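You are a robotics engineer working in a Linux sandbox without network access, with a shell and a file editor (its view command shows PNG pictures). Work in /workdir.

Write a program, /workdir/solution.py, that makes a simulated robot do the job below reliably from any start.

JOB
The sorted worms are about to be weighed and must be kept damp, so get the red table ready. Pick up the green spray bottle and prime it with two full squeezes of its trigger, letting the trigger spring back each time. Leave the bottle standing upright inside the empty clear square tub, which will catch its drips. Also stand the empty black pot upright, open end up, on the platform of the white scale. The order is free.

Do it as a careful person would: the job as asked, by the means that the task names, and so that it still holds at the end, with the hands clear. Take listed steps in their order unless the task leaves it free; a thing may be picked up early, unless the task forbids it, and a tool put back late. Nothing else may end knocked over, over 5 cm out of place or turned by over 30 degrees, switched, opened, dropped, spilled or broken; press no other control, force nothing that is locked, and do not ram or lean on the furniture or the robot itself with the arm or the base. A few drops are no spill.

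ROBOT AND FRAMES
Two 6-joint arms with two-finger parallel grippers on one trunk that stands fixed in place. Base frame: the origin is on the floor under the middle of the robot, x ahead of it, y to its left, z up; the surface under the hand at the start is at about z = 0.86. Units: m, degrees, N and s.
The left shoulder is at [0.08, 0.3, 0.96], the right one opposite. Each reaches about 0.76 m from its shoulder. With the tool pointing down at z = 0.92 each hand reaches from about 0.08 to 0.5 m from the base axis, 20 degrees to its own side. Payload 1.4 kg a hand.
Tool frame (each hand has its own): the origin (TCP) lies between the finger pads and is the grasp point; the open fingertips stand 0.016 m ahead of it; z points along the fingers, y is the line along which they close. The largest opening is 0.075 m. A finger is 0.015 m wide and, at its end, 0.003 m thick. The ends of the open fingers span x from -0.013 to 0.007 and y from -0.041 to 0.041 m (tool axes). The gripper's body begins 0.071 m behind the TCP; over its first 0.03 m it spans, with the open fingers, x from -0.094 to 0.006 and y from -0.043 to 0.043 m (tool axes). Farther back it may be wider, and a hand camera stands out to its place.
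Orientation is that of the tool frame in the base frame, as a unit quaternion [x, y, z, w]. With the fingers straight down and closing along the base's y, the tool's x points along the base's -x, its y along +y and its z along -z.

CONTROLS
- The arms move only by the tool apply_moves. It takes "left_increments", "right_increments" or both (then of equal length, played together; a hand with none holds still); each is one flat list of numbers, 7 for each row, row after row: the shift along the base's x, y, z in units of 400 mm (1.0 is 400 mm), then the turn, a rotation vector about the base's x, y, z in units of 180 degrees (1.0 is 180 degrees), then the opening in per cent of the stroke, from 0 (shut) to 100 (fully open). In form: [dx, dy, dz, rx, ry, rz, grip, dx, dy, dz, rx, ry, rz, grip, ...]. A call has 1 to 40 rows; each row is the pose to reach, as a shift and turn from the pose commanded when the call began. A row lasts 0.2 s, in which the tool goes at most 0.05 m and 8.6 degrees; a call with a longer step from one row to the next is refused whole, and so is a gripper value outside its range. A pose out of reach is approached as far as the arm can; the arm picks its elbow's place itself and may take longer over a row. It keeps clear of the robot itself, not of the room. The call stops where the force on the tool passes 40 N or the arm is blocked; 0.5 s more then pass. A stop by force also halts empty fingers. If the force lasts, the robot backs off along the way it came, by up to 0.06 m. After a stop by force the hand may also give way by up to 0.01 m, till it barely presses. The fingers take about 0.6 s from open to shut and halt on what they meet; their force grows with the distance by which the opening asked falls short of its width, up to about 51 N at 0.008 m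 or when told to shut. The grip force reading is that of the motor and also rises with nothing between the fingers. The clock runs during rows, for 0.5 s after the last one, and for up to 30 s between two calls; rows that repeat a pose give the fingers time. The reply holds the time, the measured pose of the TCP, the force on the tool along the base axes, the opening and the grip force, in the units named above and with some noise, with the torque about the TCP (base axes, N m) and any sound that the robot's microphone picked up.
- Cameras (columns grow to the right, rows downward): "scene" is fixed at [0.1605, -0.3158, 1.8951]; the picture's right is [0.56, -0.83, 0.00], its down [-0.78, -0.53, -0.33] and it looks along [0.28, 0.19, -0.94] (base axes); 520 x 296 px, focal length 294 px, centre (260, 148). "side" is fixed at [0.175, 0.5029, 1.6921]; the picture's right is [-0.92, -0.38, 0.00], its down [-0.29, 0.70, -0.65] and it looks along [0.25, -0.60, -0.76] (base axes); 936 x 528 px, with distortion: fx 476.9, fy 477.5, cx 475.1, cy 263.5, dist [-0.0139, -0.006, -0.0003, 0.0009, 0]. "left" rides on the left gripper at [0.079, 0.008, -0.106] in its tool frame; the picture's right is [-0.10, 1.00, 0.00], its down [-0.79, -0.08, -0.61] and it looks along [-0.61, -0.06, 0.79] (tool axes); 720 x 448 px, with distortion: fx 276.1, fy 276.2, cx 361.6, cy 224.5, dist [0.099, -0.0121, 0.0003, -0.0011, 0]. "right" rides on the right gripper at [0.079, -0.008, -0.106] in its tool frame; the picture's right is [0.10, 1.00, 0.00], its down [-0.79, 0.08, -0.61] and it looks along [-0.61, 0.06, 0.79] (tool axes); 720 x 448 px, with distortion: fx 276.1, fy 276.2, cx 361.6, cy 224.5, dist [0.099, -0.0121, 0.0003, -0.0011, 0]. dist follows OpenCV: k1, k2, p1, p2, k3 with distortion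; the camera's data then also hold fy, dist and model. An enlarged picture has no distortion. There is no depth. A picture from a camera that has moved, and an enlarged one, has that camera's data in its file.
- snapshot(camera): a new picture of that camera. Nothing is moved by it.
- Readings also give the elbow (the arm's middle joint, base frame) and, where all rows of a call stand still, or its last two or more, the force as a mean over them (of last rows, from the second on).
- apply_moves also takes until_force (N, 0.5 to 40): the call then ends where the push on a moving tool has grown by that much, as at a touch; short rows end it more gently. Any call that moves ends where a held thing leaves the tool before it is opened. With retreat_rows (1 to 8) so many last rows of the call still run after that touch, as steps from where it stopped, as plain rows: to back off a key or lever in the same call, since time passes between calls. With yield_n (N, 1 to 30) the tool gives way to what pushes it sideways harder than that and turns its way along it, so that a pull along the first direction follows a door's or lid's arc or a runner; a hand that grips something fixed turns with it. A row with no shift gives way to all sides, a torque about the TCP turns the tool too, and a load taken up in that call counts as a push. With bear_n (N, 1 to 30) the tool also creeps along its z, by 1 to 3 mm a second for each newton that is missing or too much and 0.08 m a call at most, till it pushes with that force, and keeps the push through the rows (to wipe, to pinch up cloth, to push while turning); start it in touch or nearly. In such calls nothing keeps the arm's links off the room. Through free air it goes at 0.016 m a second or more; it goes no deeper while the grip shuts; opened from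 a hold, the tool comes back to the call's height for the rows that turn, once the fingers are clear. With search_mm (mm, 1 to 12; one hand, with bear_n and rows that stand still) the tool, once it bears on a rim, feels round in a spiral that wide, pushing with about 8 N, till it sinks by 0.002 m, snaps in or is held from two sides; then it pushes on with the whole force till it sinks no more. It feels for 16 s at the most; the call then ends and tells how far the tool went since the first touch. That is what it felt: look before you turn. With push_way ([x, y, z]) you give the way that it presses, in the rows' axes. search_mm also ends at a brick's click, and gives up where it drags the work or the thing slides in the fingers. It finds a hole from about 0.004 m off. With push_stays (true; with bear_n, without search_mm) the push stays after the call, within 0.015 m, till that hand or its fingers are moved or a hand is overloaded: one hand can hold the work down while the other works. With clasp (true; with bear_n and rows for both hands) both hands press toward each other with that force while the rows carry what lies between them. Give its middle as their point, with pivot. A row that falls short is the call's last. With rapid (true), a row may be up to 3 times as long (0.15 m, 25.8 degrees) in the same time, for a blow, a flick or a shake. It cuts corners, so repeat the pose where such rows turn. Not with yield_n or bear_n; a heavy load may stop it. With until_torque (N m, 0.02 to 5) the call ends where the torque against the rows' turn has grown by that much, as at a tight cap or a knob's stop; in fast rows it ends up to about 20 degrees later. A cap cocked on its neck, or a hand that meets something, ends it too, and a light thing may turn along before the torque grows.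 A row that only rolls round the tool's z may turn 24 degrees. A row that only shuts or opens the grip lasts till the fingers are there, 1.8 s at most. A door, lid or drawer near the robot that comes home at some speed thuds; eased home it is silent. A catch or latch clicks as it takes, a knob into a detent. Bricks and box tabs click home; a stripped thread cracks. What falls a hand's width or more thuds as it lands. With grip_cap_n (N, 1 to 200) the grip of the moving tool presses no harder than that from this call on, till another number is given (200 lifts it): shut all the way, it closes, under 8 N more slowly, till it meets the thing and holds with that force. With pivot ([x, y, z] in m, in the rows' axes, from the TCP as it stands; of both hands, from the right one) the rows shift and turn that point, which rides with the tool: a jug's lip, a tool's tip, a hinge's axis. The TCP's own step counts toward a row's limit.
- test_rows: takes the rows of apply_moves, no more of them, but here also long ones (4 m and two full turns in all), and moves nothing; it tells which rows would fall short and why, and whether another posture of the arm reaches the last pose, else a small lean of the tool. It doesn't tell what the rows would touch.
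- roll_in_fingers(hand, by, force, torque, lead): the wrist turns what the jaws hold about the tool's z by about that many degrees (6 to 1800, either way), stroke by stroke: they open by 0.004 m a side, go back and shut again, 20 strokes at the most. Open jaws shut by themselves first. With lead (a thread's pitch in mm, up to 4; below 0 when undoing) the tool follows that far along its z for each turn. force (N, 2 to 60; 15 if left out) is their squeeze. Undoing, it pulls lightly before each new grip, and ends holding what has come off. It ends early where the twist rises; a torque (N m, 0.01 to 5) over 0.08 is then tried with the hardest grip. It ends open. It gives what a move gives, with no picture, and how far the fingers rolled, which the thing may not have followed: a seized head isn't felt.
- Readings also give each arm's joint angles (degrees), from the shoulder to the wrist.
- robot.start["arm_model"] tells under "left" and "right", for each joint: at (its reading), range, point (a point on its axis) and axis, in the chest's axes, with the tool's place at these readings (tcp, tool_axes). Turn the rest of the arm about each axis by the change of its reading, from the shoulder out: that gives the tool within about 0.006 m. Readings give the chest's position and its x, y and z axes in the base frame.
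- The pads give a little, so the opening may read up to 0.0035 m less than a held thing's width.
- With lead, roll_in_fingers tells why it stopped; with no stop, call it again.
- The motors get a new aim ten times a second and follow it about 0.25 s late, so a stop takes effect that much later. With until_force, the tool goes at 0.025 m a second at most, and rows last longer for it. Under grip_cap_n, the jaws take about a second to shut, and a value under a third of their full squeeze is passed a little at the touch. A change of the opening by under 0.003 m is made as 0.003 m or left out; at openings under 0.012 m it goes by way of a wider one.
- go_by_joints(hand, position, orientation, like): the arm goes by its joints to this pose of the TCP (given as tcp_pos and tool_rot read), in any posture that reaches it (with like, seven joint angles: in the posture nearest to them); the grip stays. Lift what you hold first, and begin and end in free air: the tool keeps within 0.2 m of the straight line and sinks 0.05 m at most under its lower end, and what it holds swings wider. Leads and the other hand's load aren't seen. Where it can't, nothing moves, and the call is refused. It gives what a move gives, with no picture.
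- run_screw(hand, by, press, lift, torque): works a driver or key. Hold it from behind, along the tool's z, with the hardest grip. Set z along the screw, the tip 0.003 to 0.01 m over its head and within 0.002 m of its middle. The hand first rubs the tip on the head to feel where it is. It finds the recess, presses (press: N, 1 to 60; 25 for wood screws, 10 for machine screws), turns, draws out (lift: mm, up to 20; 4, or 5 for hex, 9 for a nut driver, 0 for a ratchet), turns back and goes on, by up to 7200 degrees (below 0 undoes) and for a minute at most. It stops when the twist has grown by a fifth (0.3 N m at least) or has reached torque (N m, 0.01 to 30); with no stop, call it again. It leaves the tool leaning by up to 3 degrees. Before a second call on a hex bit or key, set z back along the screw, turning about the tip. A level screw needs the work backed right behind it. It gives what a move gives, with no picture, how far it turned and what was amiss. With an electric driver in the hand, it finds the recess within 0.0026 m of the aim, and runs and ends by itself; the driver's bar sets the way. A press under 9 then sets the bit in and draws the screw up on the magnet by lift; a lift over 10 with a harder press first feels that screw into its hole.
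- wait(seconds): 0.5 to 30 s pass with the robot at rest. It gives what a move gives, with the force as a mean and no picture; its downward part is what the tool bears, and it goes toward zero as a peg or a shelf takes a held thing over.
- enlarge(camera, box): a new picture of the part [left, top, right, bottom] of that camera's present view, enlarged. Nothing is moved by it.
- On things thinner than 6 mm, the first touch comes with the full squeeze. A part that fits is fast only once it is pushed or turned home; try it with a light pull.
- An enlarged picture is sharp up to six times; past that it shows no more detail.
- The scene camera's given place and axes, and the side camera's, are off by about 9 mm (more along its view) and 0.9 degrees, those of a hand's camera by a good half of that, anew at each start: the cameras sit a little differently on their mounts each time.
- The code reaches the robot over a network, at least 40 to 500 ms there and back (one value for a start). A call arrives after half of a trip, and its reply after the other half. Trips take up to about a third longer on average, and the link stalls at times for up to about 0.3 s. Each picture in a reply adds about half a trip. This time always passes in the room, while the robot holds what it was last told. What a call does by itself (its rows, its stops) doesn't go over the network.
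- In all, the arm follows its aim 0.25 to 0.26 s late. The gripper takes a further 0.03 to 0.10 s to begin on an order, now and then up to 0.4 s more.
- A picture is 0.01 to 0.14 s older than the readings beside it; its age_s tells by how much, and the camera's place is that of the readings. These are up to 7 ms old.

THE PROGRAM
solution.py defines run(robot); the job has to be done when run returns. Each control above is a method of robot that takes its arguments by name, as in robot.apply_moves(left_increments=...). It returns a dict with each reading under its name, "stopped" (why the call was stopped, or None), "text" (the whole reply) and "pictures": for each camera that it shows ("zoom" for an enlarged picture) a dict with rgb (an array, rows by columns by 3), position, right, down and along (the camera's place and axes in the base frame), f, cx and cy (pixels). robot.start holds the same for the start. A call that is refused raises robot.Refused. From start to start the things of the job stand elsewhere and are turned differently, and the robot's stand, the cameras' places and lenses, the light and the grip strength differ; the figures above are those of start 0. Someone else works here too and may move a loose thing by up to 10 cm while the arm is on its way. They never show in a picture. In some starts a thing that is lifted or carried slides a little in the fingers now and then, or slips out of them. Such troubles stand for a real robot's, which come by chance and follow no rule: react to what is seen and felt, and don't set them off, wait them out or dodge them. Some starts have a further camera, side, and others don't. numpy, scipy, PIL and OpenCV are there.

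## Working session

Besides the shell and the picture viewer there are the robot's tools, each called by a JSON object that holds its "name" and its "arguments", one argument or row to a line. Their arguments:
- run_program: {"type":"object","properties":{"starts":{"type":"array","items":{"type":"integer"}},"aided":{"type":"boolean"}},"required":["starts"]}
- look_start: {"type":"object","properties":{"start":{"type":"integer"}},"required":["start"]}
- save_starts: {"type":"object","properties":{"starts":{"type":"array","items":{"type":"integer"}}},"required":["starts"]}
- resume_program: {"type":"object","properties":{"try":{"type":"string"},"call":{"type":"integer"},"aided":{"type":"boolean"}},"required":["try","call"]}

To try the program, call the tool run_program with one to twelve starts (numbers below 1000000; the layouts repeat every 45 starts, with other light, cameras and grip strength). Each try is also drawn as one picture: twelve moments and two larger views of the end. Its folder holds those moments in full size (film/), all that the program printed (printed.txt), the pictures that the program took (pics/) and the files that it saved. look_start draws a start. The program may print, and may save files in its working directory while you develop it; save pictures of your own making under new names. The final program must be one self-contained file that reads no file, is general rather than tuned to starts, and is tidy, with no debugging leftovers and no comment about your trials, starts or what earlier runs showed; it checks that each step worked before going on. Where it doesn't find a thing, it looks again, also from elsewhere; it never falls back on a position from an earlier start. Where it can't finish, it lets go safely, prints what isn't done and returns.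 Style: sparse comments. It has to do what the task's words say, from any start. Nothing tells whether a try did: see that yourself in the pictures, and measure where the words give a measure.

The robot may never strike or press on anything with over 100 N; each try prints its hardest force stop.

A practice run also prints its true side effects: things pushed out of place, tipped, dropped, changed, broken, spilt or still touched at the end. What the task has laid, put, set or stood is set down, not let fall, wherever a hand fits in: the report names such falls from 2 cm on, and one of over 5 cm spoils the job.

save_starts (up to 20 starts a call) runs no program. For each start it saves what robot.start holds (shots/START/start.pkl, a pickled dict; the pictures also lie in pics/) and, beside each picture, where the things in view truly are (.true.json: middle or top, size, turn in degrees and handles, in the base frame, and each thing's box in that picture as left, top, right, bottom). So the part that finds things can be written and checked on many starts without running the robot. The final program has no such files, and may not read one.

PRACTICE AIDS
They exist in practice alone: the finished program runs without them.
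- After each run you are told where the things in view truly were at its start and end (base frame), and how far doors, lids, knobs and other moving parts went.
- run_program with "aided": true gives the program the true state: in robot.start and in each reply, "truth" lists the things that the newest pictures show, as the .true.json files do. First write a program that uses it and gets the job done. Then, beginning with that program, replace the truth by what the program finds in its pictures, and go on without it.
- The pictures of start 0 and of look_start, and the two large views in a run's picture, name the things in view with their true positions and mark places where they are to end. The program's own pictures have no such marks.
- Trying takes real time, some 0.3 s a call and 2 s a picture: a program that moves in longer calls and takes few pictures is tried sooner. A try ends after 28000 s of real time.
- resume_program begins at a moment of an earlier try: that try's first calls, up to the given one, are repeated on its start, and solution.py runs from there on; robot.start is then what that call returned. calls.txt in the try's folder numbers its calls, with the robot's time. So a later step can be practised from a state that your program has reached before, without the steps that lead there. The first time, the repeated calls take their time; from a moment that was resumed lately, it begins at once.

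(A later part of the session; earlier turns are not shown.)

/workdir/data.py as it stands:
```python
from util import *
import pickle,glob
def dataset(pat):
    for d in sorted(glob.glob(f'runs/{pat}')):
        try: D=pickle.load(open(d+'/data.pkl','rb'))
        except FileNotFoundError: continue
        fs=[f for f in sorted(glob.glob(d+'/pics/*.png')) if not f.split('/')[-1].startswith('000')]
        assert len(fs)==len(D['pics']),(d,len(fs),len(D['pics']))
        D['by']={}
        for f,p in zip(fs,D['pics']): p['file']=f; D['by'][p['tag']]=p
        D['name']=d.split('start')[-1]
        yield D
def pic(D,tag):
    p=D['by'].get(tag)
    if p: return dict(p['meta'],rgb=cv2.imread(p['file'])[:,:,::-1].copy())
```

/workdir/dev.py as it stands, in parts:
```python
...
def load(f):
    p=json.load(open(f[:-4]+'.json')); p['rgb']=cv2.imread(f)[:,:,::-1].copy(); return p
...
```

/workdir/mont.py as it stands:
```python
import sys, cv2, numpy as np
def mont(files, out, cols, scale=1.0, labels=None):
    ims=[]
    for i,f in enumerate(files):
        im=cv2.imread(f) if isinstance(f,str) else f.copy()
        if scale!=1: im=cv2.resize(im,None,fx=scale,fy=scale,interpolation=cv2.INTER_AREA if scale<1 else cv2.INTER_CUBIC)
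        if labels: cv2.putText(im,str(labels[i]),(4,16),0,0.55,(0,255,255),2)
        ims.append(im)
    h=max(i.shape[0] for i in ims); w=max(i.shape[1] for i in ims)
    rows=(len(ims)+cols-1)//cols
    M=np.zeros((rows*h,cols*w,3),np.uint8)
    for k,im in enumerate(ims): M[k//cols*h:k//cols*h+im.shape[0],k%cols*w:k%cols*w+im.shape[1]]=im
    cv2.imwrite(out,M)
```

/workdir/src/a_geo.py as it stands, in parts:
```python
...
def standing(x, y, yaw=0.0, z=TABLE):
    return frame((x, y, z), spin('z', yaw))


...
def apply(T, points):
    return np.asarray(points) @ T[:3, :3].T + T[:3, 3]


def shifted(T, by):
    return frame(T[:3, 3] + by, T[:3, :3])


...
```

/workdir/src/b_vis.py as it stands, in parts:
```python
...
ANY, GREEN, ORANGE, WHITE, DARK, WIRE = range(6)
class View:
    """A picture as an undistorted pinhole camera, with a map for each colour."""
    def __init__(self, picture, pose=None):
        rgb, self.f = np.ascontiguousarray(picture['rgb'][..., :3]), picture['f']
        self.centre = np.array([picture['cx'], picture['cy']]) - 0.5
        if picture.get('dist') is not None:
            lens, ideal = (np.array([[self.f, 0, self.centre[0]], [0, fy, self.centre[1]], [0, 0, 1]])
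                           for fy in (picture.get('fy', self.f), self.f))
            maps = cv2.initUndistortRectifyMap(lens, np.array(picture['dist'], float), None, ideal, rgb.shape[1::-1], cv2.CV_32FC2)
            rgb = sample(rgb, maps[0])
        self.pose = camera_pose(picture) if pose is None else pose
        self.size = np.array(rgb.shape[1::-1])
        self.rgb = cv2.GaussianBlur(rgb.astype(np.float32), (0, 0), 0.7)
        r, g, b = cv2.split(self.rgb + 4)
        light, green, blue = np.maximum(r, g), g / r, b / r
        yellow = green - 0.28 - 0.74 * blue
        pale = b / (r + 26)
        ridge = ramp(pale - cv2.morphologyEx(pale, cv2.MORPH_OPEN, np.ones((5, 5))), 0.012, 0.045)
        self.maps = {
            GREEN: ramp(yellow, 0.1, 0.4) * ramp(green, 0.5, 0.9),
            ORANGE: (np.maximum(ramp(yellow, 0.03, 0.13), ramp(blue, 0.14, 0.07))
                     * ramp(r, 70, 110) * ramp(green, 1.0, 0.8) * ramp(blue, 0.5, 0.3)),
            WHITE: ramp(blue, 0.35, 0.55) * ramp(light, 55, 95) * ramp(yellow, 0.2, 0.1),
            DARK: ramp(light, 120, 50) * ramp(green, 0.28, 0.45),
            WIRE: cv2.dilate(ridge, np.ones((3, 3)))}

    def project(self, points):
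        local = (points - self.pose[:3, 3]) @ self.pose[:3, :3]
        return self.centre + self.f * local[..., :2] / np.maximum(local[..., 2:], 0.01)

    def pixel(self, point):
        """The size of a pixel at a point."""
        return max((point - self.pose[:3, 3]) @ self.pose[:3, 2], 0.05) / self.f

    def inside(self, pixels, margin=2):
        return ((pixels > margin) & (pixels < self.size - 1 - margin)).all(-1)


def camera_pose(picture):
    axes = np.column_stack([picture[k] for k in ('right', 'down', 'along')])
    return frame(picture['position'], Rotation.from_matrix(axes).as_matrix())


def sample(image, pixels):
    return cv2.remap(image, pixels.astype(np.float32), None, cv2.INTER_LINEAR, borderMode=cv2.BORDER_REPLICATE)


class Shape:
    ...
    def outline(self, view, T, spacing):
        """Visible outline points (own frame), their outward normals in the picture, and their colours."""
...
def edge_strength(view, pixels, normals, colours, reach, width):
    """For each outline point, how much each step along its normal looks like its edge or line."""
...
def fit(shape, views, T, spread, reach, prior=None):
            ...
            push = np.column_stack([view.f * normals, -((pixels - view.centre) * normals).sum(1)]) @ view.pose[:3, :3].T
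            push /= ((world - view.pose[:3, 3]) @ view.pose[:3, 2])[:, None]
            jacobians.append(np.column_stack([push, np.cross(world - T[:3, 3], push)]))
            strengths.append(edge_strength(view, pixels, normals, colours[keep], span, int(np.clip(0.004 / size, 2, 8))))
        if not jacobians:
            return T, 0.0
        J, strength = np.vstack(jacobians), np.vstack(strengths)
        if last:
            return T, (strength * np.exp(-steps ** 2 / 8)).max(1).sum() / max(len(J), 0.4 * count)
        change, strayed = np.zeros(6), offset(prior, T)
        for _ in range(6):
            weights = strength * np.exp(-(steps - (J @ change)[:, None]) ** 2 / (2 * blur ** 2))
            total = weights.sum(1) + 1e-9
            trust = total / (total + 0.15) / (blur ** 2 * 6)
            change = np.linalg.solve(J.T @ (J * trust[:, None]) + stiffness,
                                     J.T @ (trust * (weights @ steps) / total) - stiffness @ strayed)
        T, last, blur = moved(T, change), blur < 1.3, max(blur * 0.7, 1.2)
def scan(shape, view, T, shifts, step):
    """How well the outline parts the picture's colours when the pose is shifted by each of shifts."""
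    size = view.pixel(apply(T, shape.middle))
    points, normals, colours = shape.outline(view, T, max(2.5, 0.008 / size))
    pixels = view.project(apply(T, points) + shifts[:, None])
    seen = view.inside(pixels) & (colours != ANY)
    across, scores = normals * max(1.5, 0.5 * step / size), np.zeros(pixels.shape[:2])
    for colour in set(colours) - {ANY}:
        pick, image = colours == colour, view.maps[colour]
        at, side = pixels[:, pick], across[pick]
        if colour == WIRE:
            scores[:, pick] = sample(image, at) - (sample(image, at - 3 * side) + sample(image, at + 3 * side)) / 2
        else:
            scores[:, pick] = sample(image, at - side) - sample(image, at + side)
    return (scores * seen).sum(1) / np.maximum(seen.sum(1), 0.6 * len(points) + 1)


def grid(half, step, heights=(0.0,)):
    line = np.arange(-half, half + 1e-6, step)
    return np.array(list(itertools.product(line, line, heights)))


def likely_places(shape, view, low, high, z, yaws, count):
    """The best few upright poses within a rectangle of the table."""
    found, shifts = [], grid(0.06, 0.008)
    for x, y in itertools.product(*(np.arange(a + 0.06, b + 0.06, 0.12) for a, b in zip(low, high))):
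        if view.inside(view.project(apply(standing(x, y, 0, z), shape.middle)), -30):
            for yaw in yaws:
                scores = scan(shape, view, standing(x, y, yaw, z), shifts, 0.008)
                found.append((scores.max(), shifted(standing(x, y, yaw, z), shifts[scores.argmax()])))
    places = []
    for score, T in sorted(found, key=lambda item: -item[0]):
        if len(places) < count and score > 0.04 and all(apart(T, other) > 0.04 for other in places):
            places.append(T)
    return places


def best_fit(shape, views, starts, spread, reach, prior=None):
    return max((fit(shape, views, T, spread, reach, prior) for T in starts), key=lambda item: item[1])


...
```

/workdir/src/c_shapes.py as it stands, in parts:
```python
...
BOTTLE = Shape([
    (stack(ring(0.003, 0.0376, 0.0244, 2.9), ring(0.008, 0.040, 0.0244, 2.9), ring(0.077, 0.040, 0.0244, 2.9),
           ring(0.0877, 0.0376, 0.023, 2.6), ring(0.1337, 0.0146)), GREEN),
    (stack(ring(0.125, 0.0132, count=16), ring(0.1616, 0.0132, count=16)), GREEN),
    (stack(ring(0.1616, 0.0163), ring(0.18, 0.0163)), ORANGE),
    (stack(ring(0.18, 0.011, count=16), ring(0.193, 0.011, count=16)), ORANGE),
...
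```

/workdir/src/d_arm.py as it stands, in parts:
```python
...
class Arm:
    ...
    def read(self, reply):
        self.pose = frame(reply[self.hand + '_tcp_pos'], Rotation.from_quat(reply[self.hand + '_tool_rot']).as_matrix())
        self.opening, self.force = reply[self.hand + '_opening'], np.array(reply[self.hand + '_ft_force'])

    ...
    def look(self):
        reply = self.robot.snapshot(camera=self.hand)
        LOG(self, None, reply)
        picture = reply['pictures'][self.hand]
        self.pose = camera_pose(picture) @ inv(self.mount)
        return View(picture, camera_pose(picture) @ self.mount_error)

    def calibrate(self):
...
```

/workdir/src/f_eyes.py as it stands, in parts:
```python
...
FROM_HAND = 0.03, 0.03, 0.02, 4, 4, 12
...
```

```bash
cd /workdir && cat src/f_eyes.py src/g_job.py src/z_debug.py
```

```text
# ---------------------------------------------------------------- finding things

WORKSPACE = (0.25, -0.65), (0.95, 0.75)
ON_TABLE = 0.02, 0.02, 0.003, 0.3, 0.3, 20
ENLARGED = 0.02, 0.02, 0.012, 1, 1, 20
FROM_HAND = 0.03, 0.03, 0.02, 4, 4, 12


def track(view, name, expected, half):
    """A thing's pose in a hand camera's picture, sought within half of where it is expected."""
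    thing = THINGS[name]
    shifts = grid(half, 0.006, np.arange(-0.024, 0.025, 0.006) if half > 0.02 else (-0.006, 0, 0.006))
    scores, starts = scan(thing.shape, view, expected, shifts, 0.008), [expected]
    for index in np.argsort(-scores)[:300]:
        T = shifted(expected, shifts[index])
        if len(starts) < 5 and all(norm(offset(T, other)[:3]) > 0.014 for other in starts):
            starts.append(T)
    T, match = best_fit(thing.shape, [view], starts, FROM_HAND, 0.008, expected)
    if name == 'bottle':
        T, match = best_fit(thing.shape, [view], [turned(T, a) for a in (0, -15, 15)], FROM_HAND, 0.004, expected)
    SHOW('track', view, name, T, match, expected)
    return T if match > 0.8 * thing.match else None


class Lookout:
    """A fixed camera. Its error shows as a shift on the table, which a thing in a hand reveals."""

    def __init__(self, robot, camera):
        self.robot, self.camera = robot, camera
        self.view = View(robot.start['pictures'][camera])
        ray = self.view.pose[:3, 3] - [0.55, 0, TABLE]
        self.shift, self.doubt = np.zeros(3), 0.012 * norm(ray) ** 2 / ray[2] * (1.5 if camera == 'scene' else 0.8)

    def refresh(self):
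        self.view = View(self.robot.snapshot(camera=self.camera)['pictures'][self.camera])

    def candidates(self, name, low, high, z):
        thing = THINGS[name]
        fits = [best_fit(thing.shape, [self.view], [turned(T, a) for a in thing.turns], ON_TABLE, 0.012)
                for T in likely_places(thing.shape, self.view, low, high, z, thing.yaws, 5)]
        return sorted((item for item in fits if item[1] > 0.7 * thing.match), key=lambda item: -item[1])

    def enlarged(self, point, radius):
        middle, half = self.view.project(point), radius / self.view.pixel(point)
        box = np.clip([middle - half, middle + half], 0, self.view.size).astype(int)
        if (box[1] - box[0]).min() < 16:
            return self.view
        return View(self.robot.enlarge(camera=self.camera, box=box.ravel().tolist())['pictures']['zoom'])

    def inspect(self, name, T):
        """A closer look at a thing that seems to stand at T."""
        thing = THINGS[name]
        view = self.enlarged(apply(T, thing.shape.middle), thing.shape.radius + 0.04)
        seen, match = best_fit(thing.shape, [view], [turned(T, a) for a in thing.turns], ENLARGED, 0.012)
        SHOW(self.camera, view, name, seen, match, T)
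        return on_level(view, thing.shape, seen, T[2, 3]), match

    def find(self, name, near=None, z=TABLE):
        """A standing thing's pose and match, sought near a pose or else on the whole table; None if it is not seen."""
        area = WORKSPACE if near is None else [near[:2, 3] - self.shift[:2] + side * 0.175 for side in (-1, 1)]
        best = None, THINGS[name].match
        for T, rough in self.candidates(name, *area, z)[:3]:
            if rough > best[1] - 0.05 or best[0] is None:
                best = max(best, self.inspect(name, T), key=lambda item: item[1])
                if best[1] > THINGS[name].match + 0.15:
                    break
        return best[0] is not None and (shifted(best[0], self.shift), best[1]) or None

    def align(self, name, T):
        """Learns the shift from a thing whose pose a hand knows."""
        thing = THINGS[name]
        guess, shifts = shifted(T, -self.shift), grid(0.07, 0.007)
        guess = shifted(guess, shifts[scan(thing.shape, self.view, guess, shifts, 0.007).argmax()])
        view = self.enlarged(apply(guess, thing.shape.middle), thing.shape.radius + 0.04)
        starts = [shifted(guess, shift) for shift in grid(0.01, 0.01)]
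        seen, match = best_fit(thing.shape, [view], starts, (0.02, 0.02, 0.012, 3, 3, 6), 0.012, guess)
        SHOW(self.camera + ' align', view, name, seen, match, guess)
        if match < 0.85 * thing.match:
            return False
        ray = seen[:3, 3] - view.pose[:3, 3]
        self.shift = T[:3, 3] - seen[:3, 3] - ray * (T[2, 3] - seen[2, 3]) / ray[2]
        self.doubt = 0.004 * norm(ray) / abs(ray[2]) / match
        DBG('align', self.camera, name, match, self.shift * 1000)
        return True

    def bare(self, x, y):
        """The share of a patch of the table that looks plain red."""
        points = stack(*(ring(TABLE, r, count=16) for r in (0.02, 0.04, 0.06))) + [x, y, 0] - self.shift
        pixels = self.view.project(points)[None]
        r, g, b = sample(self.view.rgb, pixels)[0].T + 4
        smooth = np.abs(np.log(r / np.median(r))) < 0.25
        return np.mean((g < 0.68 * r) & smooth & self.view.inside(pixels[0]))


def agreed(sightings):
    """One pose from the (pose, match, doubt) of each camera: their mean where they agree, else the best match."""
    lead = max(sightings, key=lambda item: item[1])[0]
    close = [(T, doubt ** -2) for T, _, doubt in sightings if apart(T, lead) < 0.08]
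    return frame(np.average([T[:3, 3] for T, _ in close], axis=0, weights=[w for _, w in close]), lead[:3, :3])


# ---------------------------------------------------------------- the job

class Job:
    def __init__(self, robot):
        self.left, self.right = self.arms = Arm(robot, 'left'), Arm(robot, 'right')
        self.lookouts = [Lookout(robot, camera) for camera in ('scene', 'side') if camera in robot.start['pictures']]
        self.where, self.squeezes, self.load = {}, 0, None

    def clear_hands(self):
        for name, thing in THINGS.items():
            sightings = [(*found[0], lookout.doubt) for lookout in self.lookouts
                         for found in [lookout.candidates(name, *WORKSPACE, TABLE)] if found and found[0][1] > thing.match]
            if sightings:
                self.where[name] = agreed(sightings)
        for arm in self.arms:
            arm.rise(obstacles(self.where))
            self.park(arm)
            arm.calibrate()

    def park(self, arm):
        if arm.goal is not arm.home:
            arm.travel(arm.home, obstacles(self.where))

    def observe(self, *names, held=None):
        """Finds things anew with the fixed cameras, and tells which were seen."""
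        sightings = {name: [] for name in names}
        for lookout in self.lookouts:
            lookout.refresh()
            if held:
                lookout.align(*held)
            for name in names:
                last = self.where.get(name)
                found = last is not None and lookout.find(name, last, self.level(name, last)) or lookout.find(name)
                if found:
                    sightings[name].append((*found, lookout.doubt))
        self.where.update({name: agreed(found) for name, found in sightings.items() if found})
        DBG('observe', self.where, {k: len(v) for k, v in sightings.items()})
        return {name for name in names if sightings[name]}

    def level(self, name, T):
        """The height at which a thing would stand at T."""
        if name == 'pot' and 'scale' in self.where and apart(T, self.where['scale']) < 0.1:
            return TABLE + PLATFORM[2]
        if name == 'bottle' and 'tub' in self.where and apart(T, self.where['tub']) < 0.08:
            return TABLE + TUB_FLOOR
        return TABLE

    def bare(self, x, y):
        return max(lookout.bare(x, y) for lookout in self.lookouts)

    def sight(self, arm, name, half):
        T = track(arm.look(), name, self.where[name], half)
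        if T is None:
            raise Setback(f'the {arm.hand} camera does not see the {name} where it was')
        self.where[name] = T
        return T

    def first_look(self, arm, name, grasp):
        T, blocks = self.where[name] @ grasp.pose, obstacles(self.where)
        middle = self.where[name][:3, 3]
        off = wrap(heading_of(T) - bearing(middle - arm.base))
        options = []
        for ease, closer, higher in itertools.product((0, 0.25, 0.5, 1), (0, 0.03, 0.06), (0, 0.04, 0.08)):
            swing = frame(middle, spin('z', -ease * off)) @ frame(-middle)
            P = swing @ stand_off(T, (grasp.far[0] - closer, grasp.far[1] + higher))
            if arm.room(P) > 4:
                options.append((ease + 10 * (closer + higher) + 5 * ramp(arm.gap(P, blocks), 0.055, 0.01), P))
        if not options:
            raise Setback(f'no place from which to look at the {name}')
        arm.travel(min(options, key=lambda option: option[0])[1], blocks)
        self.sight(arm, name, 0.06)

    def take(self, name, choose):
        """Grasps a thing in the way that choose gives as (arm, grasp), and lifts it."""
        arm, grasp = choose()
        for _ in range(3):
            self.first_look(arm, name, grasp)
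            looker, (arm, grasp) = arm, choose()
            if arm is looker:
                break
            self.park(looker)
        DBG('take', name, arm.hand, grasp)
        arm.grip = 100 * grasp.opening / STROKE
        arm.travel(stand_off(self.where[name] @ grasp.pose, grasp.near), obstacles(self.where))
        for _ in range(3):
            near = stand_off(self.sight(arm, name, 0.03) @ grasp.pose, grasp.near)
            strayed = norm(offset(arm.pose, near)[:3])
            arm.settle(near, 0.003)
            if strayed < 0.02:
                break
        for _ in range(3):
            arm.settle(self.where[name] @ grasp.pose)
            error = offset(arm.pose, self.sight(arm, name, 0.012) @ grasp.pose)
            DBG('grasp error', error[:3] * 1000, np.degrees(error[3:]))
            if norm(error[:3]) < 0.004:
                break
        seen = self.where[name]
        lean = np.cross(seen[:3, 2], UP)
        upright = frame(arm.pose[:3, 3], from_rotvec(lean)) @ frame(-arm.pose[:3, 3]) @ seen
        held = inv(arm.pose) @ standing(*upright[:2, 3], bearing(upright[:, 0]), self.level(name, seen))
        self.load = Load(arm, name, grasp, held, inv(arm.pose) @ seen)
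        arm.set_grip(0)
        DBG('shut', arm.opening)
        self.check_load()
        arm.load = placed(self.load.held, THINGS[name].balls)
        arm.glide(shifted(arm.goal, 0.04 * UP), 0.008)
        self.check_load()

    def check_load(self):
        """Looks at what the hand holds and takes note if it has slid."""
        arm, name, grasp, held, seen = self.load
        view = arm.look()
        T = track(view, name, arm.pose @ seen, 0.018)
        if not grasp.width[0] < arm.opening < grasp.width[1] or T is None:
            raise Setback(f'the {name} is not held')
        now = inv(arm.pose) @ T
        DBG('load', arm.opening, offset(arm.pose @ seen, T)[:3] * 1000, np.degrees(offset(arm.pose @ seen, T)[3:]))
        self.load = self.load._replace(held=now @ inv(seen) @ held, seen=now)
        self.where[name] = arm.pose @ self.load.held

    def carry(self, T):
        arm, name = self.load[:2]
        arm.travel(T @ inv(self.load.held), obstacles(self.where, name))
        self.check_load()
        arm.settle(T @ inv(self.load.held), 0.004)
        self.where[name] = arm.pose @ self.load.held

    def put(self, targets, above, watch):
        """Sets the load down on the best of targets(), having looked from above whether the things to watch are still there."""
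        arm, name, grasp = self.load[:3]
        hovering = None
        for _ in range(4):
            options = [(cost + 0.003 * abs(wrap(bearing(T[:, 0]) - bearing(self.where[name][:, 0]))), T) for cost, T in targets()]
            target = best_place(arm, grasp, self.load.held, by_cost(options), obstacles(self.where, name))[1]
            if target is None:
                raise Setback(f'no place in reach for the {name}')
            if hovering is not None and apart(hovering, target) < 0.035:
                break
            self.carry(shifted(target, above * UP))
            hovering = target
            self.observe(*watch, held=(name, self.where[name]))
        self.lower(target, above)
        self.let_go()

    def lower(self, target, above):
        arm, name = self.load[:2]
        T = target @ inv(self.load.held)
        arm.settle(shifted(T, above * UP), 0.003)
        arm.settle(shifted(T, 0.022 * UP), 0.003)
        for step in range(12):
            before = arm.pose[2, 3]
            arm.glide(shifted(arm.goal, -0.004 * UP))
            DBG('lower', (arm.goal[2, 3] - T[2, 3]) * 1000, offset(T, arm.pose)[:3] * 1000, arm.force)
            if arm.pose[2, 3] - arm.goal[2, 3] > 0.008:
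                break
        self.where[name] = target

    def let_go(self):
        arm, name, grasp = self.load[:3]
        arm.set_grip(grasp.opening)
        arm.goal, arm.load, self.load = arm.pose, NO_BALLS, None
        arm.settle(arm.goal, 0.004)
        arm.glide(stand_off(arm.goal, np.multiply(grasp.near, 1.2)))
        arm.grip = 100
        self.park(arm)

    def turn_bottle(self):
        def targets():
            return turning_targets(self.right, self.where, self.bare)

        def choose():
            return possible(best_transfer(self.arms, self.where, 'bottle', targets())[1:])

        self.take('bottle', choose)
        chosen = targets()
        self.put(lambda: chosen, 0.04, ('tub', 'scale'))

    def prime_and_stow(self):
        def choose():
            return possible((ways_to_take([self.right], self.where, 'bottle', HOLDS) + [(0, None, None)])[0][1:])

        self.take('bottle', choose)
        if self.squeezes < 2:
            self.prime()
        self.put(lambda: tub_targets(self.where), TUB_HEIGHT + 0.03, ('tub',))

    def prime(self):
        left, right = self.arms
        _, T, pitch = priming_place(left, right, self.load.held, self.where)
        self.carry(T)
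        pinch = pinch_pose(pitch)
        left.travel(backed(self.where['bottle'] @ pinch, 0.1), obstacles(self.where), right.balls(right.pose))
        left.settle(backed(self.sight(left, 'bottle', 0.04) @ pinch, 0.045), 0.003)
        left.settle(backed(self.sight(left, 'bottle', 0.012) @ pinch, 0.035))
        for _ in range(2):
            for _ in range(3):
                left.settle(self.where['bottle'] @ pinch)
                error = offset(left.pose, self.sight(left, 'bottle', 0.012) @ pinch)
                DBG('pinch error', error[:3] * 1000, np.degrees(error[3:]))
                if norm(error[:3]) < 0.003:
                    break
            left.set_grip(0)
            DBG('squeezed', left.opening)
            self.sight(left, 'bottle', 0.012)
            left.set_grip(STROKE)
            self.sight(left, 'bottle', 0.012)
            self.squeezes += 1
        left.glide(backed(left.goal, 0.08))
        left.travel(left.home, obstacles(self.where), right.balls(right.pose))

    def move_pot(self):
        def choose():
            return possible(best_transfer(self.arms, self.where, 'pot', platform_targets(self.where))[1:])

        self.take('pot', choose)
        self.put(lambda: platform_targets(self.where), 0.035, ('scale',))


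Load = namedtuple('Load', 'arm name grasp held seen')


def possible(way):
    if way[0] is None:
        raise Setback('no grasp in reach')
    return way


def run(robot):
    job = Job(robot)
    job.clear_hands()
    job.observe(*THINGS)
    for _ in range(3):
        ways = ways_to_take([job.right], job.where, 'bottle', HOLDS)
        if ways and ways[0][0] < 2.5:
            break
        job.turn_bottle()
        job.observe(*THINGS)
    job.prime_and_stow()
    job.observe(*THINGS)
    job.move_pot()
    job.observe(*THINGS)


np.set_printoptions(precision=1,suppress=True,linewidth=200)
_S=dict(n=0,t=0,calls=0,truth={})
def LOG(arm,part,reply):
    _S['t']=reply.get('time',_S['t'])
    if 'out of reach' in reply['text']: print('  OUT OF REACH',[l for l in reply['text'].split('\n') if 'reach' in l][:1])
    if reply.get('stopped'): print('  STOPPED',reply['stopped'])
    for l in reply['text'].split('\n'):
        if not any(l.startswith(k) for k in('time','left','right','chest')) and l.strip() and part is not None: print('  TEXT',l[:200])
    for t in reply.get('truth',None) or []:
        if t['name'] in('water mister','black pot','water mister trigger') and part is None:
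            print('    truth',t['name'],t.get('centre'),{k:v for k,v in t.items() if k in('yaw','tilt','angle','foot_top_z','joint')} if 'trig' not in t['name'] else {k:v for k,v in t.items() if k not in('name','box','centre','handles')})
def _fmt(a):
    if isinstance(a,dict): return '{'+' '.join(f'{k}:{_fmt(v)}' for k,v in a.items())+'}'
    if isinstance(a,np.ndarray) and a.shape==(4,4): return f'({a[0,3]:.3f},{a[1,3]:.3f},{a[2,3]:.3f} y{bearing(a[:,0]):.0f} t{tilt(a):.0f})'
    if isinstance(a,Grasp): return f'z{a.pose[2,3]:.3f} a{wrap(heading_of(a.pose)):.0f} p{-np.degrees(np.arcsin(a.pose[2,2])):.0f}'
    if isinstance(a,float): return f'{a:.4g}'
    return str(a)
def DBG(*a): print(f"{_S['t']:.0f}s",*map(_fmt,a),flush=True)
def SHOW(tag,view,name,T,match,expected):
    shape=THINGS[name].shape; _S['n']+=1
    im=np.clip(view.rgb[:,:,::-1],0,255).astype(np.uint8).copy()
    if T is not None:
        X,n,c=shape.outline(view,T,4)
        for u in view.project(apply(T,X)):
            if abs(u).max()<5000: cv2.circle(im,tuple(np.round(u).astype(int).tolist()),1,(255,255,0),-1)
    if tag.startswith('track'): im=im[::-1,::-1].copy()
    im=cv2.resize(im,(520,320),interpolation=cv2.INTER_AREA)
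    cv2.putText(im,f"{_S['n']} {_S['t']:.0f}s {tag} {name} {match:.2f}",(4,18),0,.6,(0,255,255),2)
    cv2.imwrite(f"v{_S['n']:03d}_{tag.split()[0]}.jpg",im)
    print(f"   #{_S['n']} {tag} {name} {match:.2f} {_fmt(T)} d{offset(expected,T)[:3]*1000}")
_run=run
def run(robot):
    import io,contextlib,traceback,sys
    with open('log.txt','w') as f, contextlib.redirect_stdout(f):
        try: _run(robot)
        except Exception: traceback.print_exc(file=f)
    print(open('log.txt').read()[-200:])
```

```bash
cd /workdir && cat dev.py && ls runs/014_start12 runs/014_start12/pics && grep -v truth runs/014_start12/log.txt | tail -40 && cat build.py
```

```text
import glob,json,pickle,sys,os,time
for _f in sorted(glob.glob('/workdir/src/[a-y]_*.py')): exec(compile(open(_f).read(),_f,'exec'))
from mont import mont
from data import dataset,pic
np.set_printoptions(precision=4,suppress=True,linewidth=200)
def load(f):
    p=json.load(open(f[:-4]+'.json')); p['rgb']=cv2.imread(f)[:,:,::-1].copy(); return p
def shot(n): return pickle.load(open(f'/workdir/shots/{n}/start.pkl','rb'))
SHOTS=sorted(int(d) for d in os.listdir('/workdir/shots') if os.path.exists(f'/workdir/shots/{d}/start.pkl'))
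def hand_pose(o,h): return frame(o[h+'_tcp_pos'],Rotation.from_quat(o[h+'_tool_rot']).as_matrix())
def draw(view,items,k=1,crop=None):
    im=np.clip(view.rgb[:,:,::-1],0,255).astype(np.uint8).copy()
    if k!=1: im=cv2.resize(im,None,fx=k,fy=k,interpolation=cv2.INTER_CUBIC)
    for j,(shape,T) in enumerate(items):
        X,n,c=shape.outline(view,T,4/k)
        for u in view.project(apply(T,X)):
            if abs(u).max()<5000: cv2.circle(im,tuple(np.round((u+.5)*k-.5).astype(int).tolist()),1 if k>1.5 else 0,[(255,255,0),(255,0,255),(255,0,0),(0,255,255)][j%4],-1)
    if crop:
        shape,T=items[0]; u=view.project(apply(T,shape.middle))*k; h=crop*shape.radius/view.pixel(apply(T,shape.middle))*k
        im=cv2.warpAffine(im,np.array([[150/h,0,150-u[0]*150/h],[0,150/h,150-u[1]*150/h]]),(300,300),flags=cv2.INTER_AREA)
    return im
def truth_poses(T):
    if isinstance(T,list): T={t['name']:t for t in T}
    o={}
    if 'water mister' in T:
        b=T['water mister']; c=np.array(b['centre'])+0.01*spin('z',b['yaw'])[:,0]; o['bottle']=standing(c[0],c[1],b['yaw']+180)
    if 'black pot' in T: o['pot']=standing(*T['black pot']['centre'][:2])
    if 'scale platform' in T: o['scale']=standing(*T['scale platform']['top'][:2],T['scale']['yaw'] if 'scale' in T else T['scale platform']['yaw'])@frame((0,-.023,0))
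    if 'clear weighing tub' in T: o['tub']=standing(*T['clear weighing tub']['centre'][:2],T['clear weighing tub']['yaw'])
    return o
SH=dict(bottle=BOTTLE,pot=POT,scale=SCALE,tub=TUB); LONG=dict(bottle='water mister',pot='black pot',scale='scale platform',tub='clear weighing tub')
def all_sets(): return list(dataset('009*'))+list(dataset('010*'))
def LOG(*a): pass
def DBG(*a): pass
class Fake:
    def __init__(s,n): s.start=shot(n)
def layout(n):
    tr=[]
    for c in('scene','side','left','right'): tr+=json.load(open(f'/workdir/shots/{n}/pics/000_{c}.true.json'))['things']
    return truth_poses(tr)
def SHOW(*a): pass
runs/014_start12:
calls.txt
film
film.png
log.txt
pics
printed.txt
solution.py
v001_scene.jpg
v002_scene.jpg
v003_scene.jpg
v004_scene.jpg
v005_side.jpg
v006_side.jpg
v007_side.jpg
v008_side.jpg
v009_track.jpg
v010_track.jpg
v011_track.jpg
v012_track.jpg

runs/014_start12/pics:
000_left.json
000_left.png
000_right.json
000_right.png
000_scene.json
000_scene.png
000_side.json
000_side.png
004_left.json
004_left.png
008_right.json
008_right.png
009_scene.json
009_scene.png
010_zoom.json
010_zoom.png
011_zoom.json
011_zoom.png
012_zoom.json
012_zoom.png
013_zoom.json
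013_zoom.png
014_side.json
014_side.png
015_zoom.json
015_zoom.png
016_zoom.json
016_zoom.png
017_zoom.json
017_zoom.png
018_zoom.json
018_zoom.png
021_right.json
021_right.png
023_right.json
023_right.png
028_right.json
028_right.png
030_right.json
030_right.png
19s calibrate left 0.9236 [  3.7  -1.3 -11.8]
26s calibrate right 0.9442 [ 0.2  2.6 -2.1]
   #1 scene bottle 0.71 (0.735,-0.230,0.861 y-7 t0) d[0.6 1.5 1.3]
   #2 scene pot 0.55 (0.451,0.195,0.863 y-2 t1) d[2.4 0.7 2.8]
   #3 scene scale 0.90 (0.695,0.035,0.865 y67 t0) d[0.1 2.6 4.4]
   #4 scene tub 0.94 (0.460,-0.406,0.868 y59 t0) d[2.5 9.7 7.7]
   #5 side bottle 0.72 (0.736,-0.217,0.859 y-7 t0) d[ 1.2  1.  -1.1]
   #6 side pot 0.63 (0.446,0.195,0.866 y-6 t0) d[-4.3 -6.1  7. ]
   #7 side scale 0.97 (0.695,0.042,0.859 y67 t0) d[ 0.4 -0.  -0.6]
   #8 side tub 0.94 (0.456,-0.403,0.862 y59 t0) d[-1.2 -0.2  2. ]
26s observe {bottle:(0.735,-0.226,0.860 y-7 t0) pot:(0.450,0.197,0.860 y-6 t0) scale:(0.695,0.036,0.860 y67 t0) tub:(0.457,-0.410,0.860 y59 t0)} {bottle:2 pot:2 scale:2 tub:2}
   #9 track bottle 0.63 (0.727,-0.213,0.872 y-7 t3) d[-7.8 12.9 12. ]
38s take bottle right z0.205 a0 p6
   #10 track bottle 0.36 (0.724,-0.218,0.870 y-6 t3) d[-3.6 -4.6 -1.8]
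   #11 track bottle 0.30 (0.725,-0.220,0.869 y-5 t3) d[ 1.7 -2.8 -1.2]
43s grasp error [-0.6 -1.8 -1.6] [-0.3 -0.3  0.2]
46s shut 0.0238
   #12 track bottle 0.28 (0.721,-0.220,0.869 y-6 t4) d[-3.6  1.3 -0.4]
Traceback (most recent call last):
  File "solution.py", line 1162, in run
    try: _run(robot)
         ~~~~^^^^^^^
  File "solution.py", line 1122, in run
    job.prime_and_stow()
    ~~~~~~~~~~~~~~~~~~^^
  File "solution.py", line 1066, in prime_and_stow
    self.take('bottle', choose)
    ~~~~~~~~~^^^^^^^^^^^^^^^^^^
  File "solution.py", line 988, in take
    self.check_load()
    ~~~~~~~~~~~~~~~^^
  File "solution.py", line 999, in check_load
    raise Setback(f'the {name} is not held')
<run_path>.Setback: the bottle is not held
import sys,glob,re
files=sorted(glob.glob('src/[a-y]_*.py'))
src=''.join(open(f).read() for f in files)
if sys.argv[1:]==['final']:
    src='\n'.join(l for l in src.split('\n') if not re.match(r'\s*(LOG|DBG|SHOW)\(',l))
else:
    src+=open('src/z_debug.py').read()+''.join(open(f).read() for f in sys.argv[1:])
open('solution.py','w').write(src.rstrip()+'\n')
```

```bash
cd /workdir && cat > m.py <<'EOF'
import sys,glob,cv2,numpy as np
# m.py RUNGLOB first last [cols]
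d=sorted(glob.glob('runs/'+sys.argv[1]+'*'))[-1]
fs=sorted(glob.glob(d+'/v[0-9]*.jpg'))
if ',' in sys.argv[2]: want=[int(x) for x in sys.argv[2].split(',') if x]; cols=int(sys.argv[3]) if len(sys.argv)>3 else 3
else: want=range(int(sys.argv[2]),int(sys.argv[3])+1); cols=int(sys.argv[4]) if len(sys.argv)>4 else 3
ims=[cv2.imread(f) for f in fs if int(f.split('/')[-1][1:4]) in want]
while len(ims)%cols: ims.append(ims[0]*0)
cv2.imwrite('view/m.jpg',np.vstack([np.hstack(ims[i:i+cols]) for i in range(0,len(ims),cols)]))
print(d,len(ims))
EOF
python3 m.py 014 9 12 2
```

```text
runs/014_start12 4
```

View /workdir/view/m.jpg

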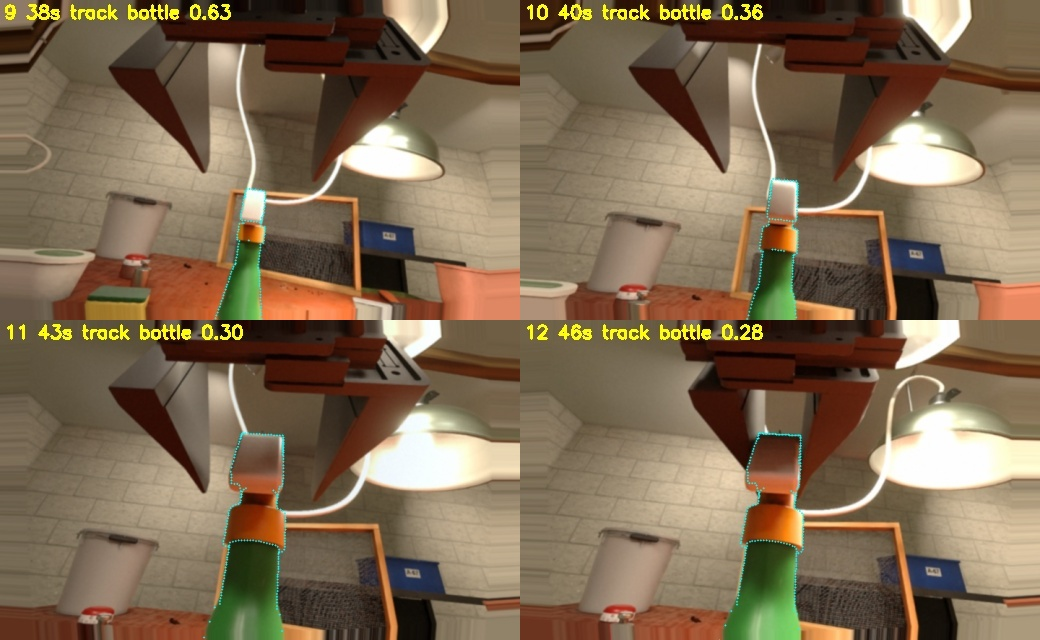

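```bash
cd /workdir && cat > t1.py <<'EOF'
from dev import *
d='runs/014_start12/pics/'
ims=[]
for f,P in (('021_right',(0.727,-0.213,0.872,-7)),('023_right',(0.724,-0.218,0.870,-6)),('028_right',(0.725,-0.220,0.869,-5)),('030_right',(0.721,-0.220,0.869,-6))):
    p=load(d+f+'.png'); v=View(p)
    T=standing(P[0],P[1],P[3],P[2])
    T,m=best_fit(BOTTLE,[v],[shifted(T,s) for s in grid(.006,.006)],FROM_HAND,0.008)
    size=v.pixel(apply(T,BOTTLE.middle))
    X,n,c=BOTTLE.outline(v,T,max(2.5,.003/size)); px=v.project(apply(T,X)); k=v.inside(px)
    s=edge_strength(v,px[k],n[k],c[k],4,3); s0=edge_strength(v,px[k],n[k],c[k]*0,4,3)
    w=np.exp(-np.arange(-4,5)**2/8)
    print(f,round(m,2),len(k),k.sum(),[(col,(c[k]==col).sum(),round((s*w).max(1)[c[k]==col].mean(),2),round((s0*w).max(1)[c[k]==col].mean(),2)) for col in set(c[k])])
    im=np.dstack([v.maps[WHITE],v.maps[GREEN],v.maps[ORANGE]])*255
    ims.append(np.hstack([v.rgb[::-1,::-1,::-1],im[::-1,::-1]]).astype(np.uint8))
cv2.imwrite('view/m.jpg',np.vstack([ims[1],ims[3]]))
EOF
python3 t1.py
```

```text
021_right 0.64 269 127 [(np.int64(1), np.int64(62), np.float64(0.82), np.float64(0.84)), (np.int64(2), np.int64(23), np.float64(0.44), np.float64(0.85)), (np.int64(3), np.int64(42), np.float64(0.49), np.float64(0.86))]
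023_right 0.44 352 114 [(np.int64(1), np.int64(45), np.float64(0.82), np.float64(0.84)), (np.int64(2), np.int64(21), np.float64(0.44), np.float64(0.93)), (np.int64(3), np.int64(48), np.float64(0.34), np.float64(0.81))]
028_right 0.29 385 91 [(np.int64(1), np.int64(27), np.float64(0.8), np.float64(0.85)), (np.int64(2), np.int64(23), np.float64(0.36), np.float64(0.79)), (np.int64(3), np.int64(41), np.float64(0.37), np.float64(0.78))]
030_right 0.27 390 96 [(np.int64(1), np.int64(32), np.float64(0.69), np.float64(0.76)), (np.int64(2), np.int64(22), np.float64(0.29), np.float64(0.79)), (np.int64(3), np.int64(42), np.float64(0.33), np.float64(0.79))]
```

View /workdir/view/m.jpg

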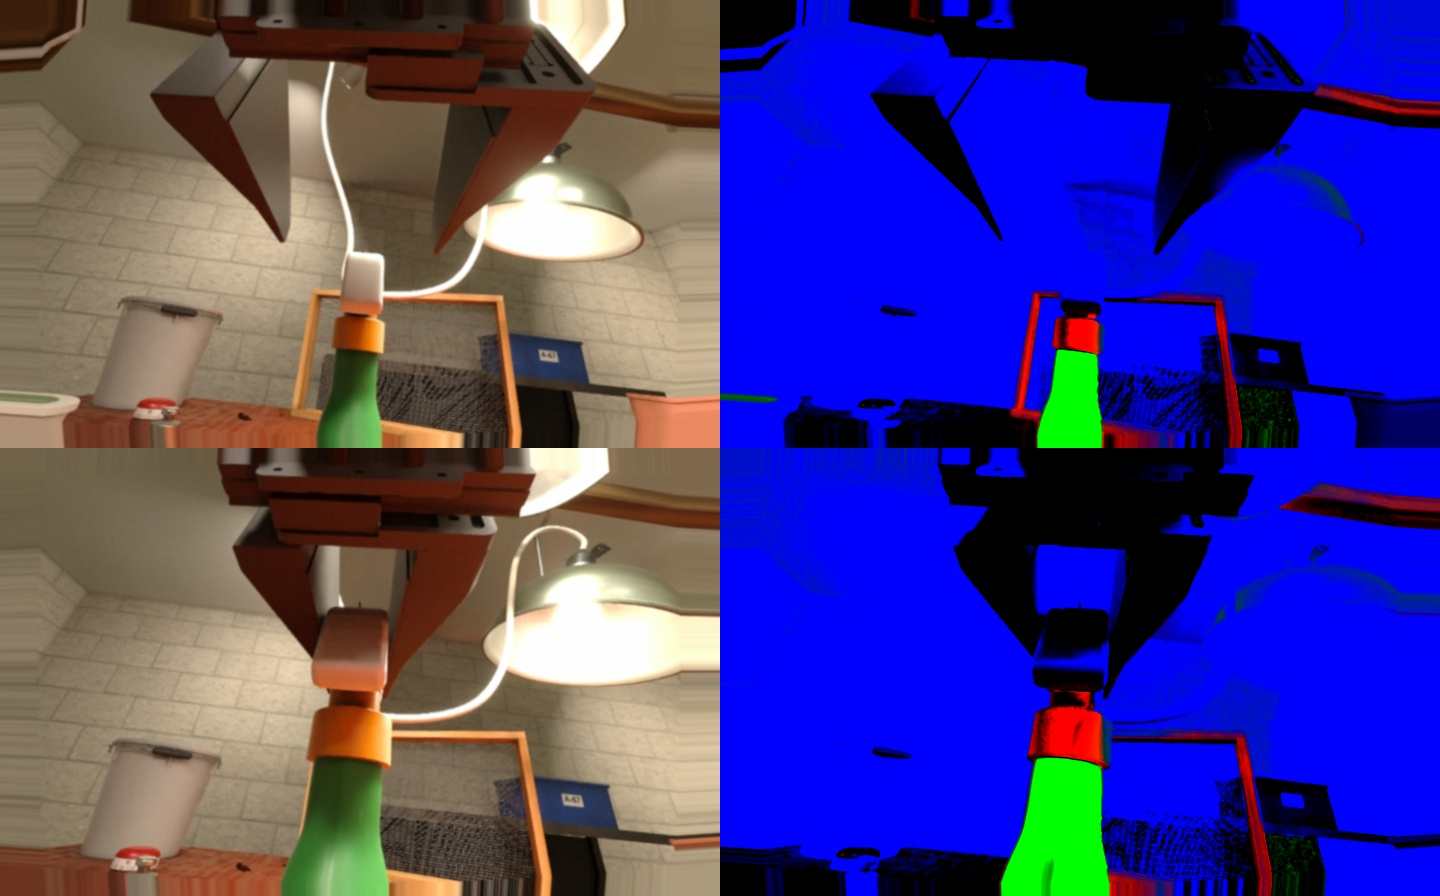

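```bash
cd /workdir && python3 - <<'EOF'
import re
def sub(f,a,b):
    s=open(f).read(); assert s.count(a)==1,(f,a,s.count(a)); open(f,'w').write(s.replace(a,b))
sub('src/b_vis.py',"""        self.centre = np.array([picture['cx'], picture['cy']]) - 0.5
""","""        self.centre = np.array([picture['cx'], picture['cy']]) - 0.5
        self.size = np.array(rgb.shape[1::-1])
        self.valid = np.pad(np.ones(self.size[::-1] - 6, np.uint8), 3)
""")
sub('src/b_vis.py',"""            rgb = sample(rgb, maps[0])
""","""            rgb, self.valid = sample(rgb, maps[0]), sample(self.valid, maps[0]) * self.valid
""")
sub('src/b_vis.py',"""        self.size = np.array(rgb.shape[1::-1])
        self.rgb =""","""        self.rgb =""")
sub('src/b_vis.py',"""    def inside(self, pixels, margin=2):
        return ((pixels > margin) & (pixels < self.size - 1 - margin)).all(-1)
""","""    def inside(self, pixels):
        at = np.clip(pixels, 0, self.size - 1).astype(int)
        return self.valid[at[..., 1], at[..., 0]] > 0
""")
sub('src/b_vis.py',"max(len(J), 0.4 * count)","max(len(J), min(0.4 * count, 80))")
sub('src/b_vis.py',"""        if view.inside(view.project(apply(standing(x, y, 0, z), shape.middle)), -30):
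""","""        if (np.abs(view.project(apply(standing(x, y, 0, z), shape.middle)) - view.size / 2) < view.size / 2 + 30).all():
""")
sub('src/b_vis.py',"np.maximum(seen.sum(1), 0.6 * len(points) + 1)","np.maximum(seen.sum(1), min(0.6 * len(points), 45) + 1)")
sub('src/d_arm.py',"""        return View(picture, camera_pose(picture) @ self.mount_error)
""","""        view = View(picture, camera_pose(picture) @ self.mount_error)
        view.maps[WHITE][:] = 0.7  # against the room's walls, white tells nothing
        return view
""")
EOF
cat > sub.py <<'EOF'
def sub(f,a,b):
    f='/workdir/src/'+f if '/' not in f else f
    s=open(f).read(); assert s.count(a)==1,(f,a,s.count(a)); open(f,'w').write(s.replace(a,b))
EOF
python3 build.py
```

```text
(no output)
```

{"name": "run_program", "arguments": {
  "starts": [12],
  "aided": true
}}

```text
start 12: the program ran to its end; ended at 99 s after 67 calls; force stops 0; side effects: mister is still touched; picture: runs/015_start12/film.png
truly, at the start (base frame, m): water mister middle [0.74, -0.225, 0.972], turned 173.0 degrees; water mister trigger middle [0.771, -0.229, 1.04], turned to -0.0 degrees (shut 0.0, open 20.0); weigh tub top [0.455, -0.407, 0.864], turned -31.0 degrees; black pot middle [0.448, 0.197, 0.936], turned -10.0 degrees; scale platform top [0.671, 0.046, 0.889], turned 67.0 degrees; clear weighing tub middle [0.455, -0.407, 0.899], turned -31.0 degrees; scale power key middle [0.724, -0.065, 0.882], slid to -0.0 (shut 0.0, open 0.002); scale middle [0.693, 0.036, 0.875], turned 67.0 degrees
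truly, at the end (base frame, m): water mister middle [0.624, -0.187, 0.974], turned -134.0 degrees; water mister trigger middle [0.652, -0.171, 1.041], turned to -0.0 degrees (shut 0.0, open 20.0); weigh tub top [0.455, -0.407, 0.864], turned -31.0 degrees; black pot middle [0.448, 0.197, 0.936], turned -10.0 degrees; scale platform top [0.671, 0.046, 0.889], turned 67.0 degrees; scale power key middle [0.724, -0.065, 0.882], slid to -0.0 (shut 0.0, open 0.002); scale middle [0.693, 0.036, 0.875], turned 67.0 degrees; clear weighing tub middle [0.455, -0.407, 0.899], turned -31.0 degrees; tare key middle [0.787, 0.084, 0.882], slid to -0.0 (shut 0.0, open 0.002); big lamp cord middle [0.914, -0.311, 1.347]; sponge middle [0.95, -0.01, 0.876]; small lamp middle [0.738, -0.402, 1.449], turned to 0.0 degrees (shut -30.0, open 30.0)
truly, parts that move: water mister trigger turns from 0 (shut) to 20 (open) degrees: -0 at the start, -0 to 20 on the way, -0 at the end; scale power key slides from 0 (shut) to 2 (open) mm: -0 at the start, -0 to -0 on the way, -0 at the end; tare key slides from 0 (shut) to 2 (open) mm: -0 at the start, -0 to -0 on the way, -0 at the end; small lamp turns from -30 (shut) to 30 (open) degrees: 0 at the start, 0 to 0 on the way, 0 at the end
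^^^^^^^^^^^^^^^^^^^^^^^^^^^^^^^^^^^^^^^^^^^^^^^^^^^
  File "solution.py", line 1024, in put
    raise Setback(f'no place in reach for the {name}')
<run_path>.Setback: no place in reach for the bottle
```

```bash
cd /workdir && grep -v truth runs/015_start12/log.txt | tail -n +12 | head -60; python3 m.py 015 13 24 3
```

```text
   #9 track bottle 0.62 (0.741,-0.214,0.872 y-7 t4) d[ 5.4 12.  11.9]
37s take bottle right z0.205 a0 p15
   #10 track bottle 0.58 (0.748,-0.218,0.872 y-6 t6) d[ 7.7 -4.5  0.2]
   #11 track bottle 0.48 (0.749,-0.220,0.871 y-7 t6) d[ 0.3 -1.7 -1.5]
42s grasp error [-0.6 -3.9 -1.6] [-0.   0.3 -0.1]
   #12 track bottle 0.51 (0.747,-0.218,0.872 y-7 t6) d[-1.2  2.   1.5]
50s grasp error [ 0.2 -0.9  3.3] [ 0.8 -0.1 -0.3]
52s shut 0.0238
   #13 track bottle 0.47 (0.746,-0.218,0.872 y-8 t6) d[-0.9  0.2 -0.3]
52s load 0.0238 [-0.9  0.2 -0.3] [ 0.7  0.6 -0.7]
   #14 track bottle 0.48 (0.707,-0.223,0.873 y-7 t4) d[-6.7 -0.3 -1. ]
54s load 0.0238 [-6.7 -0.3 -1. ] [-0.1  1.7  0.1]
   #15 track bottle 0.51 (0.602,-0.188,0.873 y49 t7) d[-1.5 -6.4  0.5]
58s load 0.0238 [-1.5 -6.4  0.5] [-2.1  0.4  1.5]
   #16 track bottle 0.63 (0.600,-0.191,0.892 y46 t3) d[ 1.3 13.8 30.6]
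   #17 track bottle 0.61 (0.603,-0.191,0.891 y47 t3) d[ 2.6 -0.3 -1.6]
   #18 track bottle 0.43 (0.602,-0.192,0.887 y46 t3) d[-0.2 -0.5 -3.1]
76s pinch error [-0.4 -2.4 -3.5] [ 0.5  0.2 -0.3]
   #19 track bottle 0.42 (0.603,-0.193,0.888 y45 t3) d[ 0.8 -0.7  0.5]
77s pinch error [-0.3 -0.2 -0.2] [-0.2 -0.2 -0.7]
  TEXT heard: click
79s squeezed 0.049
   #20 track bottle 0.32 (0.608,-0.191,0.890 y46 t3) d[4.6 1.9 2. ]
   #21 track bottle 0.44 (0.603,-0.193,0.889 y45 t3) d[-5.1 -2.3 -1.4]
   #22 track bottle 0.43 (0.603,-0.193,0.888 y45 t3) d[ 0.1 -0.2 -0.2]
82s pinch error [-0.7 -0.4  0.7] [0.  0.1 0.2]
  TEXT heard: click
84s squeezed 0.049
   #23 track bottle 0.31 (0.606,-0.191,0.890 y45 t3) d[3.6 2.5 1.5]
   #24 track bottle 0.44 (0.602,-0.194,0.889 y45 t3) d[-3.9 -2.8 -1.1]
Traceback (most recent call last):
  File "solution.py", line 1166, in run
    try: _run(robot)
         ~~~~^^^^^^^
  File "solution.py", line 1126, in run
    job.prime_and_stow()
    ~~~~~~~~~~~~~~~~~~^^
  File "solution.py", line 1073, in prime_and_stow
    self.put(lambda: tub_targets(self.where), TUB_HEIGHT + 0.03, ('tub',))
    ~~~~~~~~^^^^^^^^^^^^^^^^^^^^^^^^^^^^^^^^^^^^^^^^^^^^^^^^^^^^^^^^^^^^^^
  File "solution.py", line 1024, in put
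    raise Setback(f'no place in reach for the {name}')
<run_path>.Setback: no place in reach for the bottle
runs/015_start12 12
```

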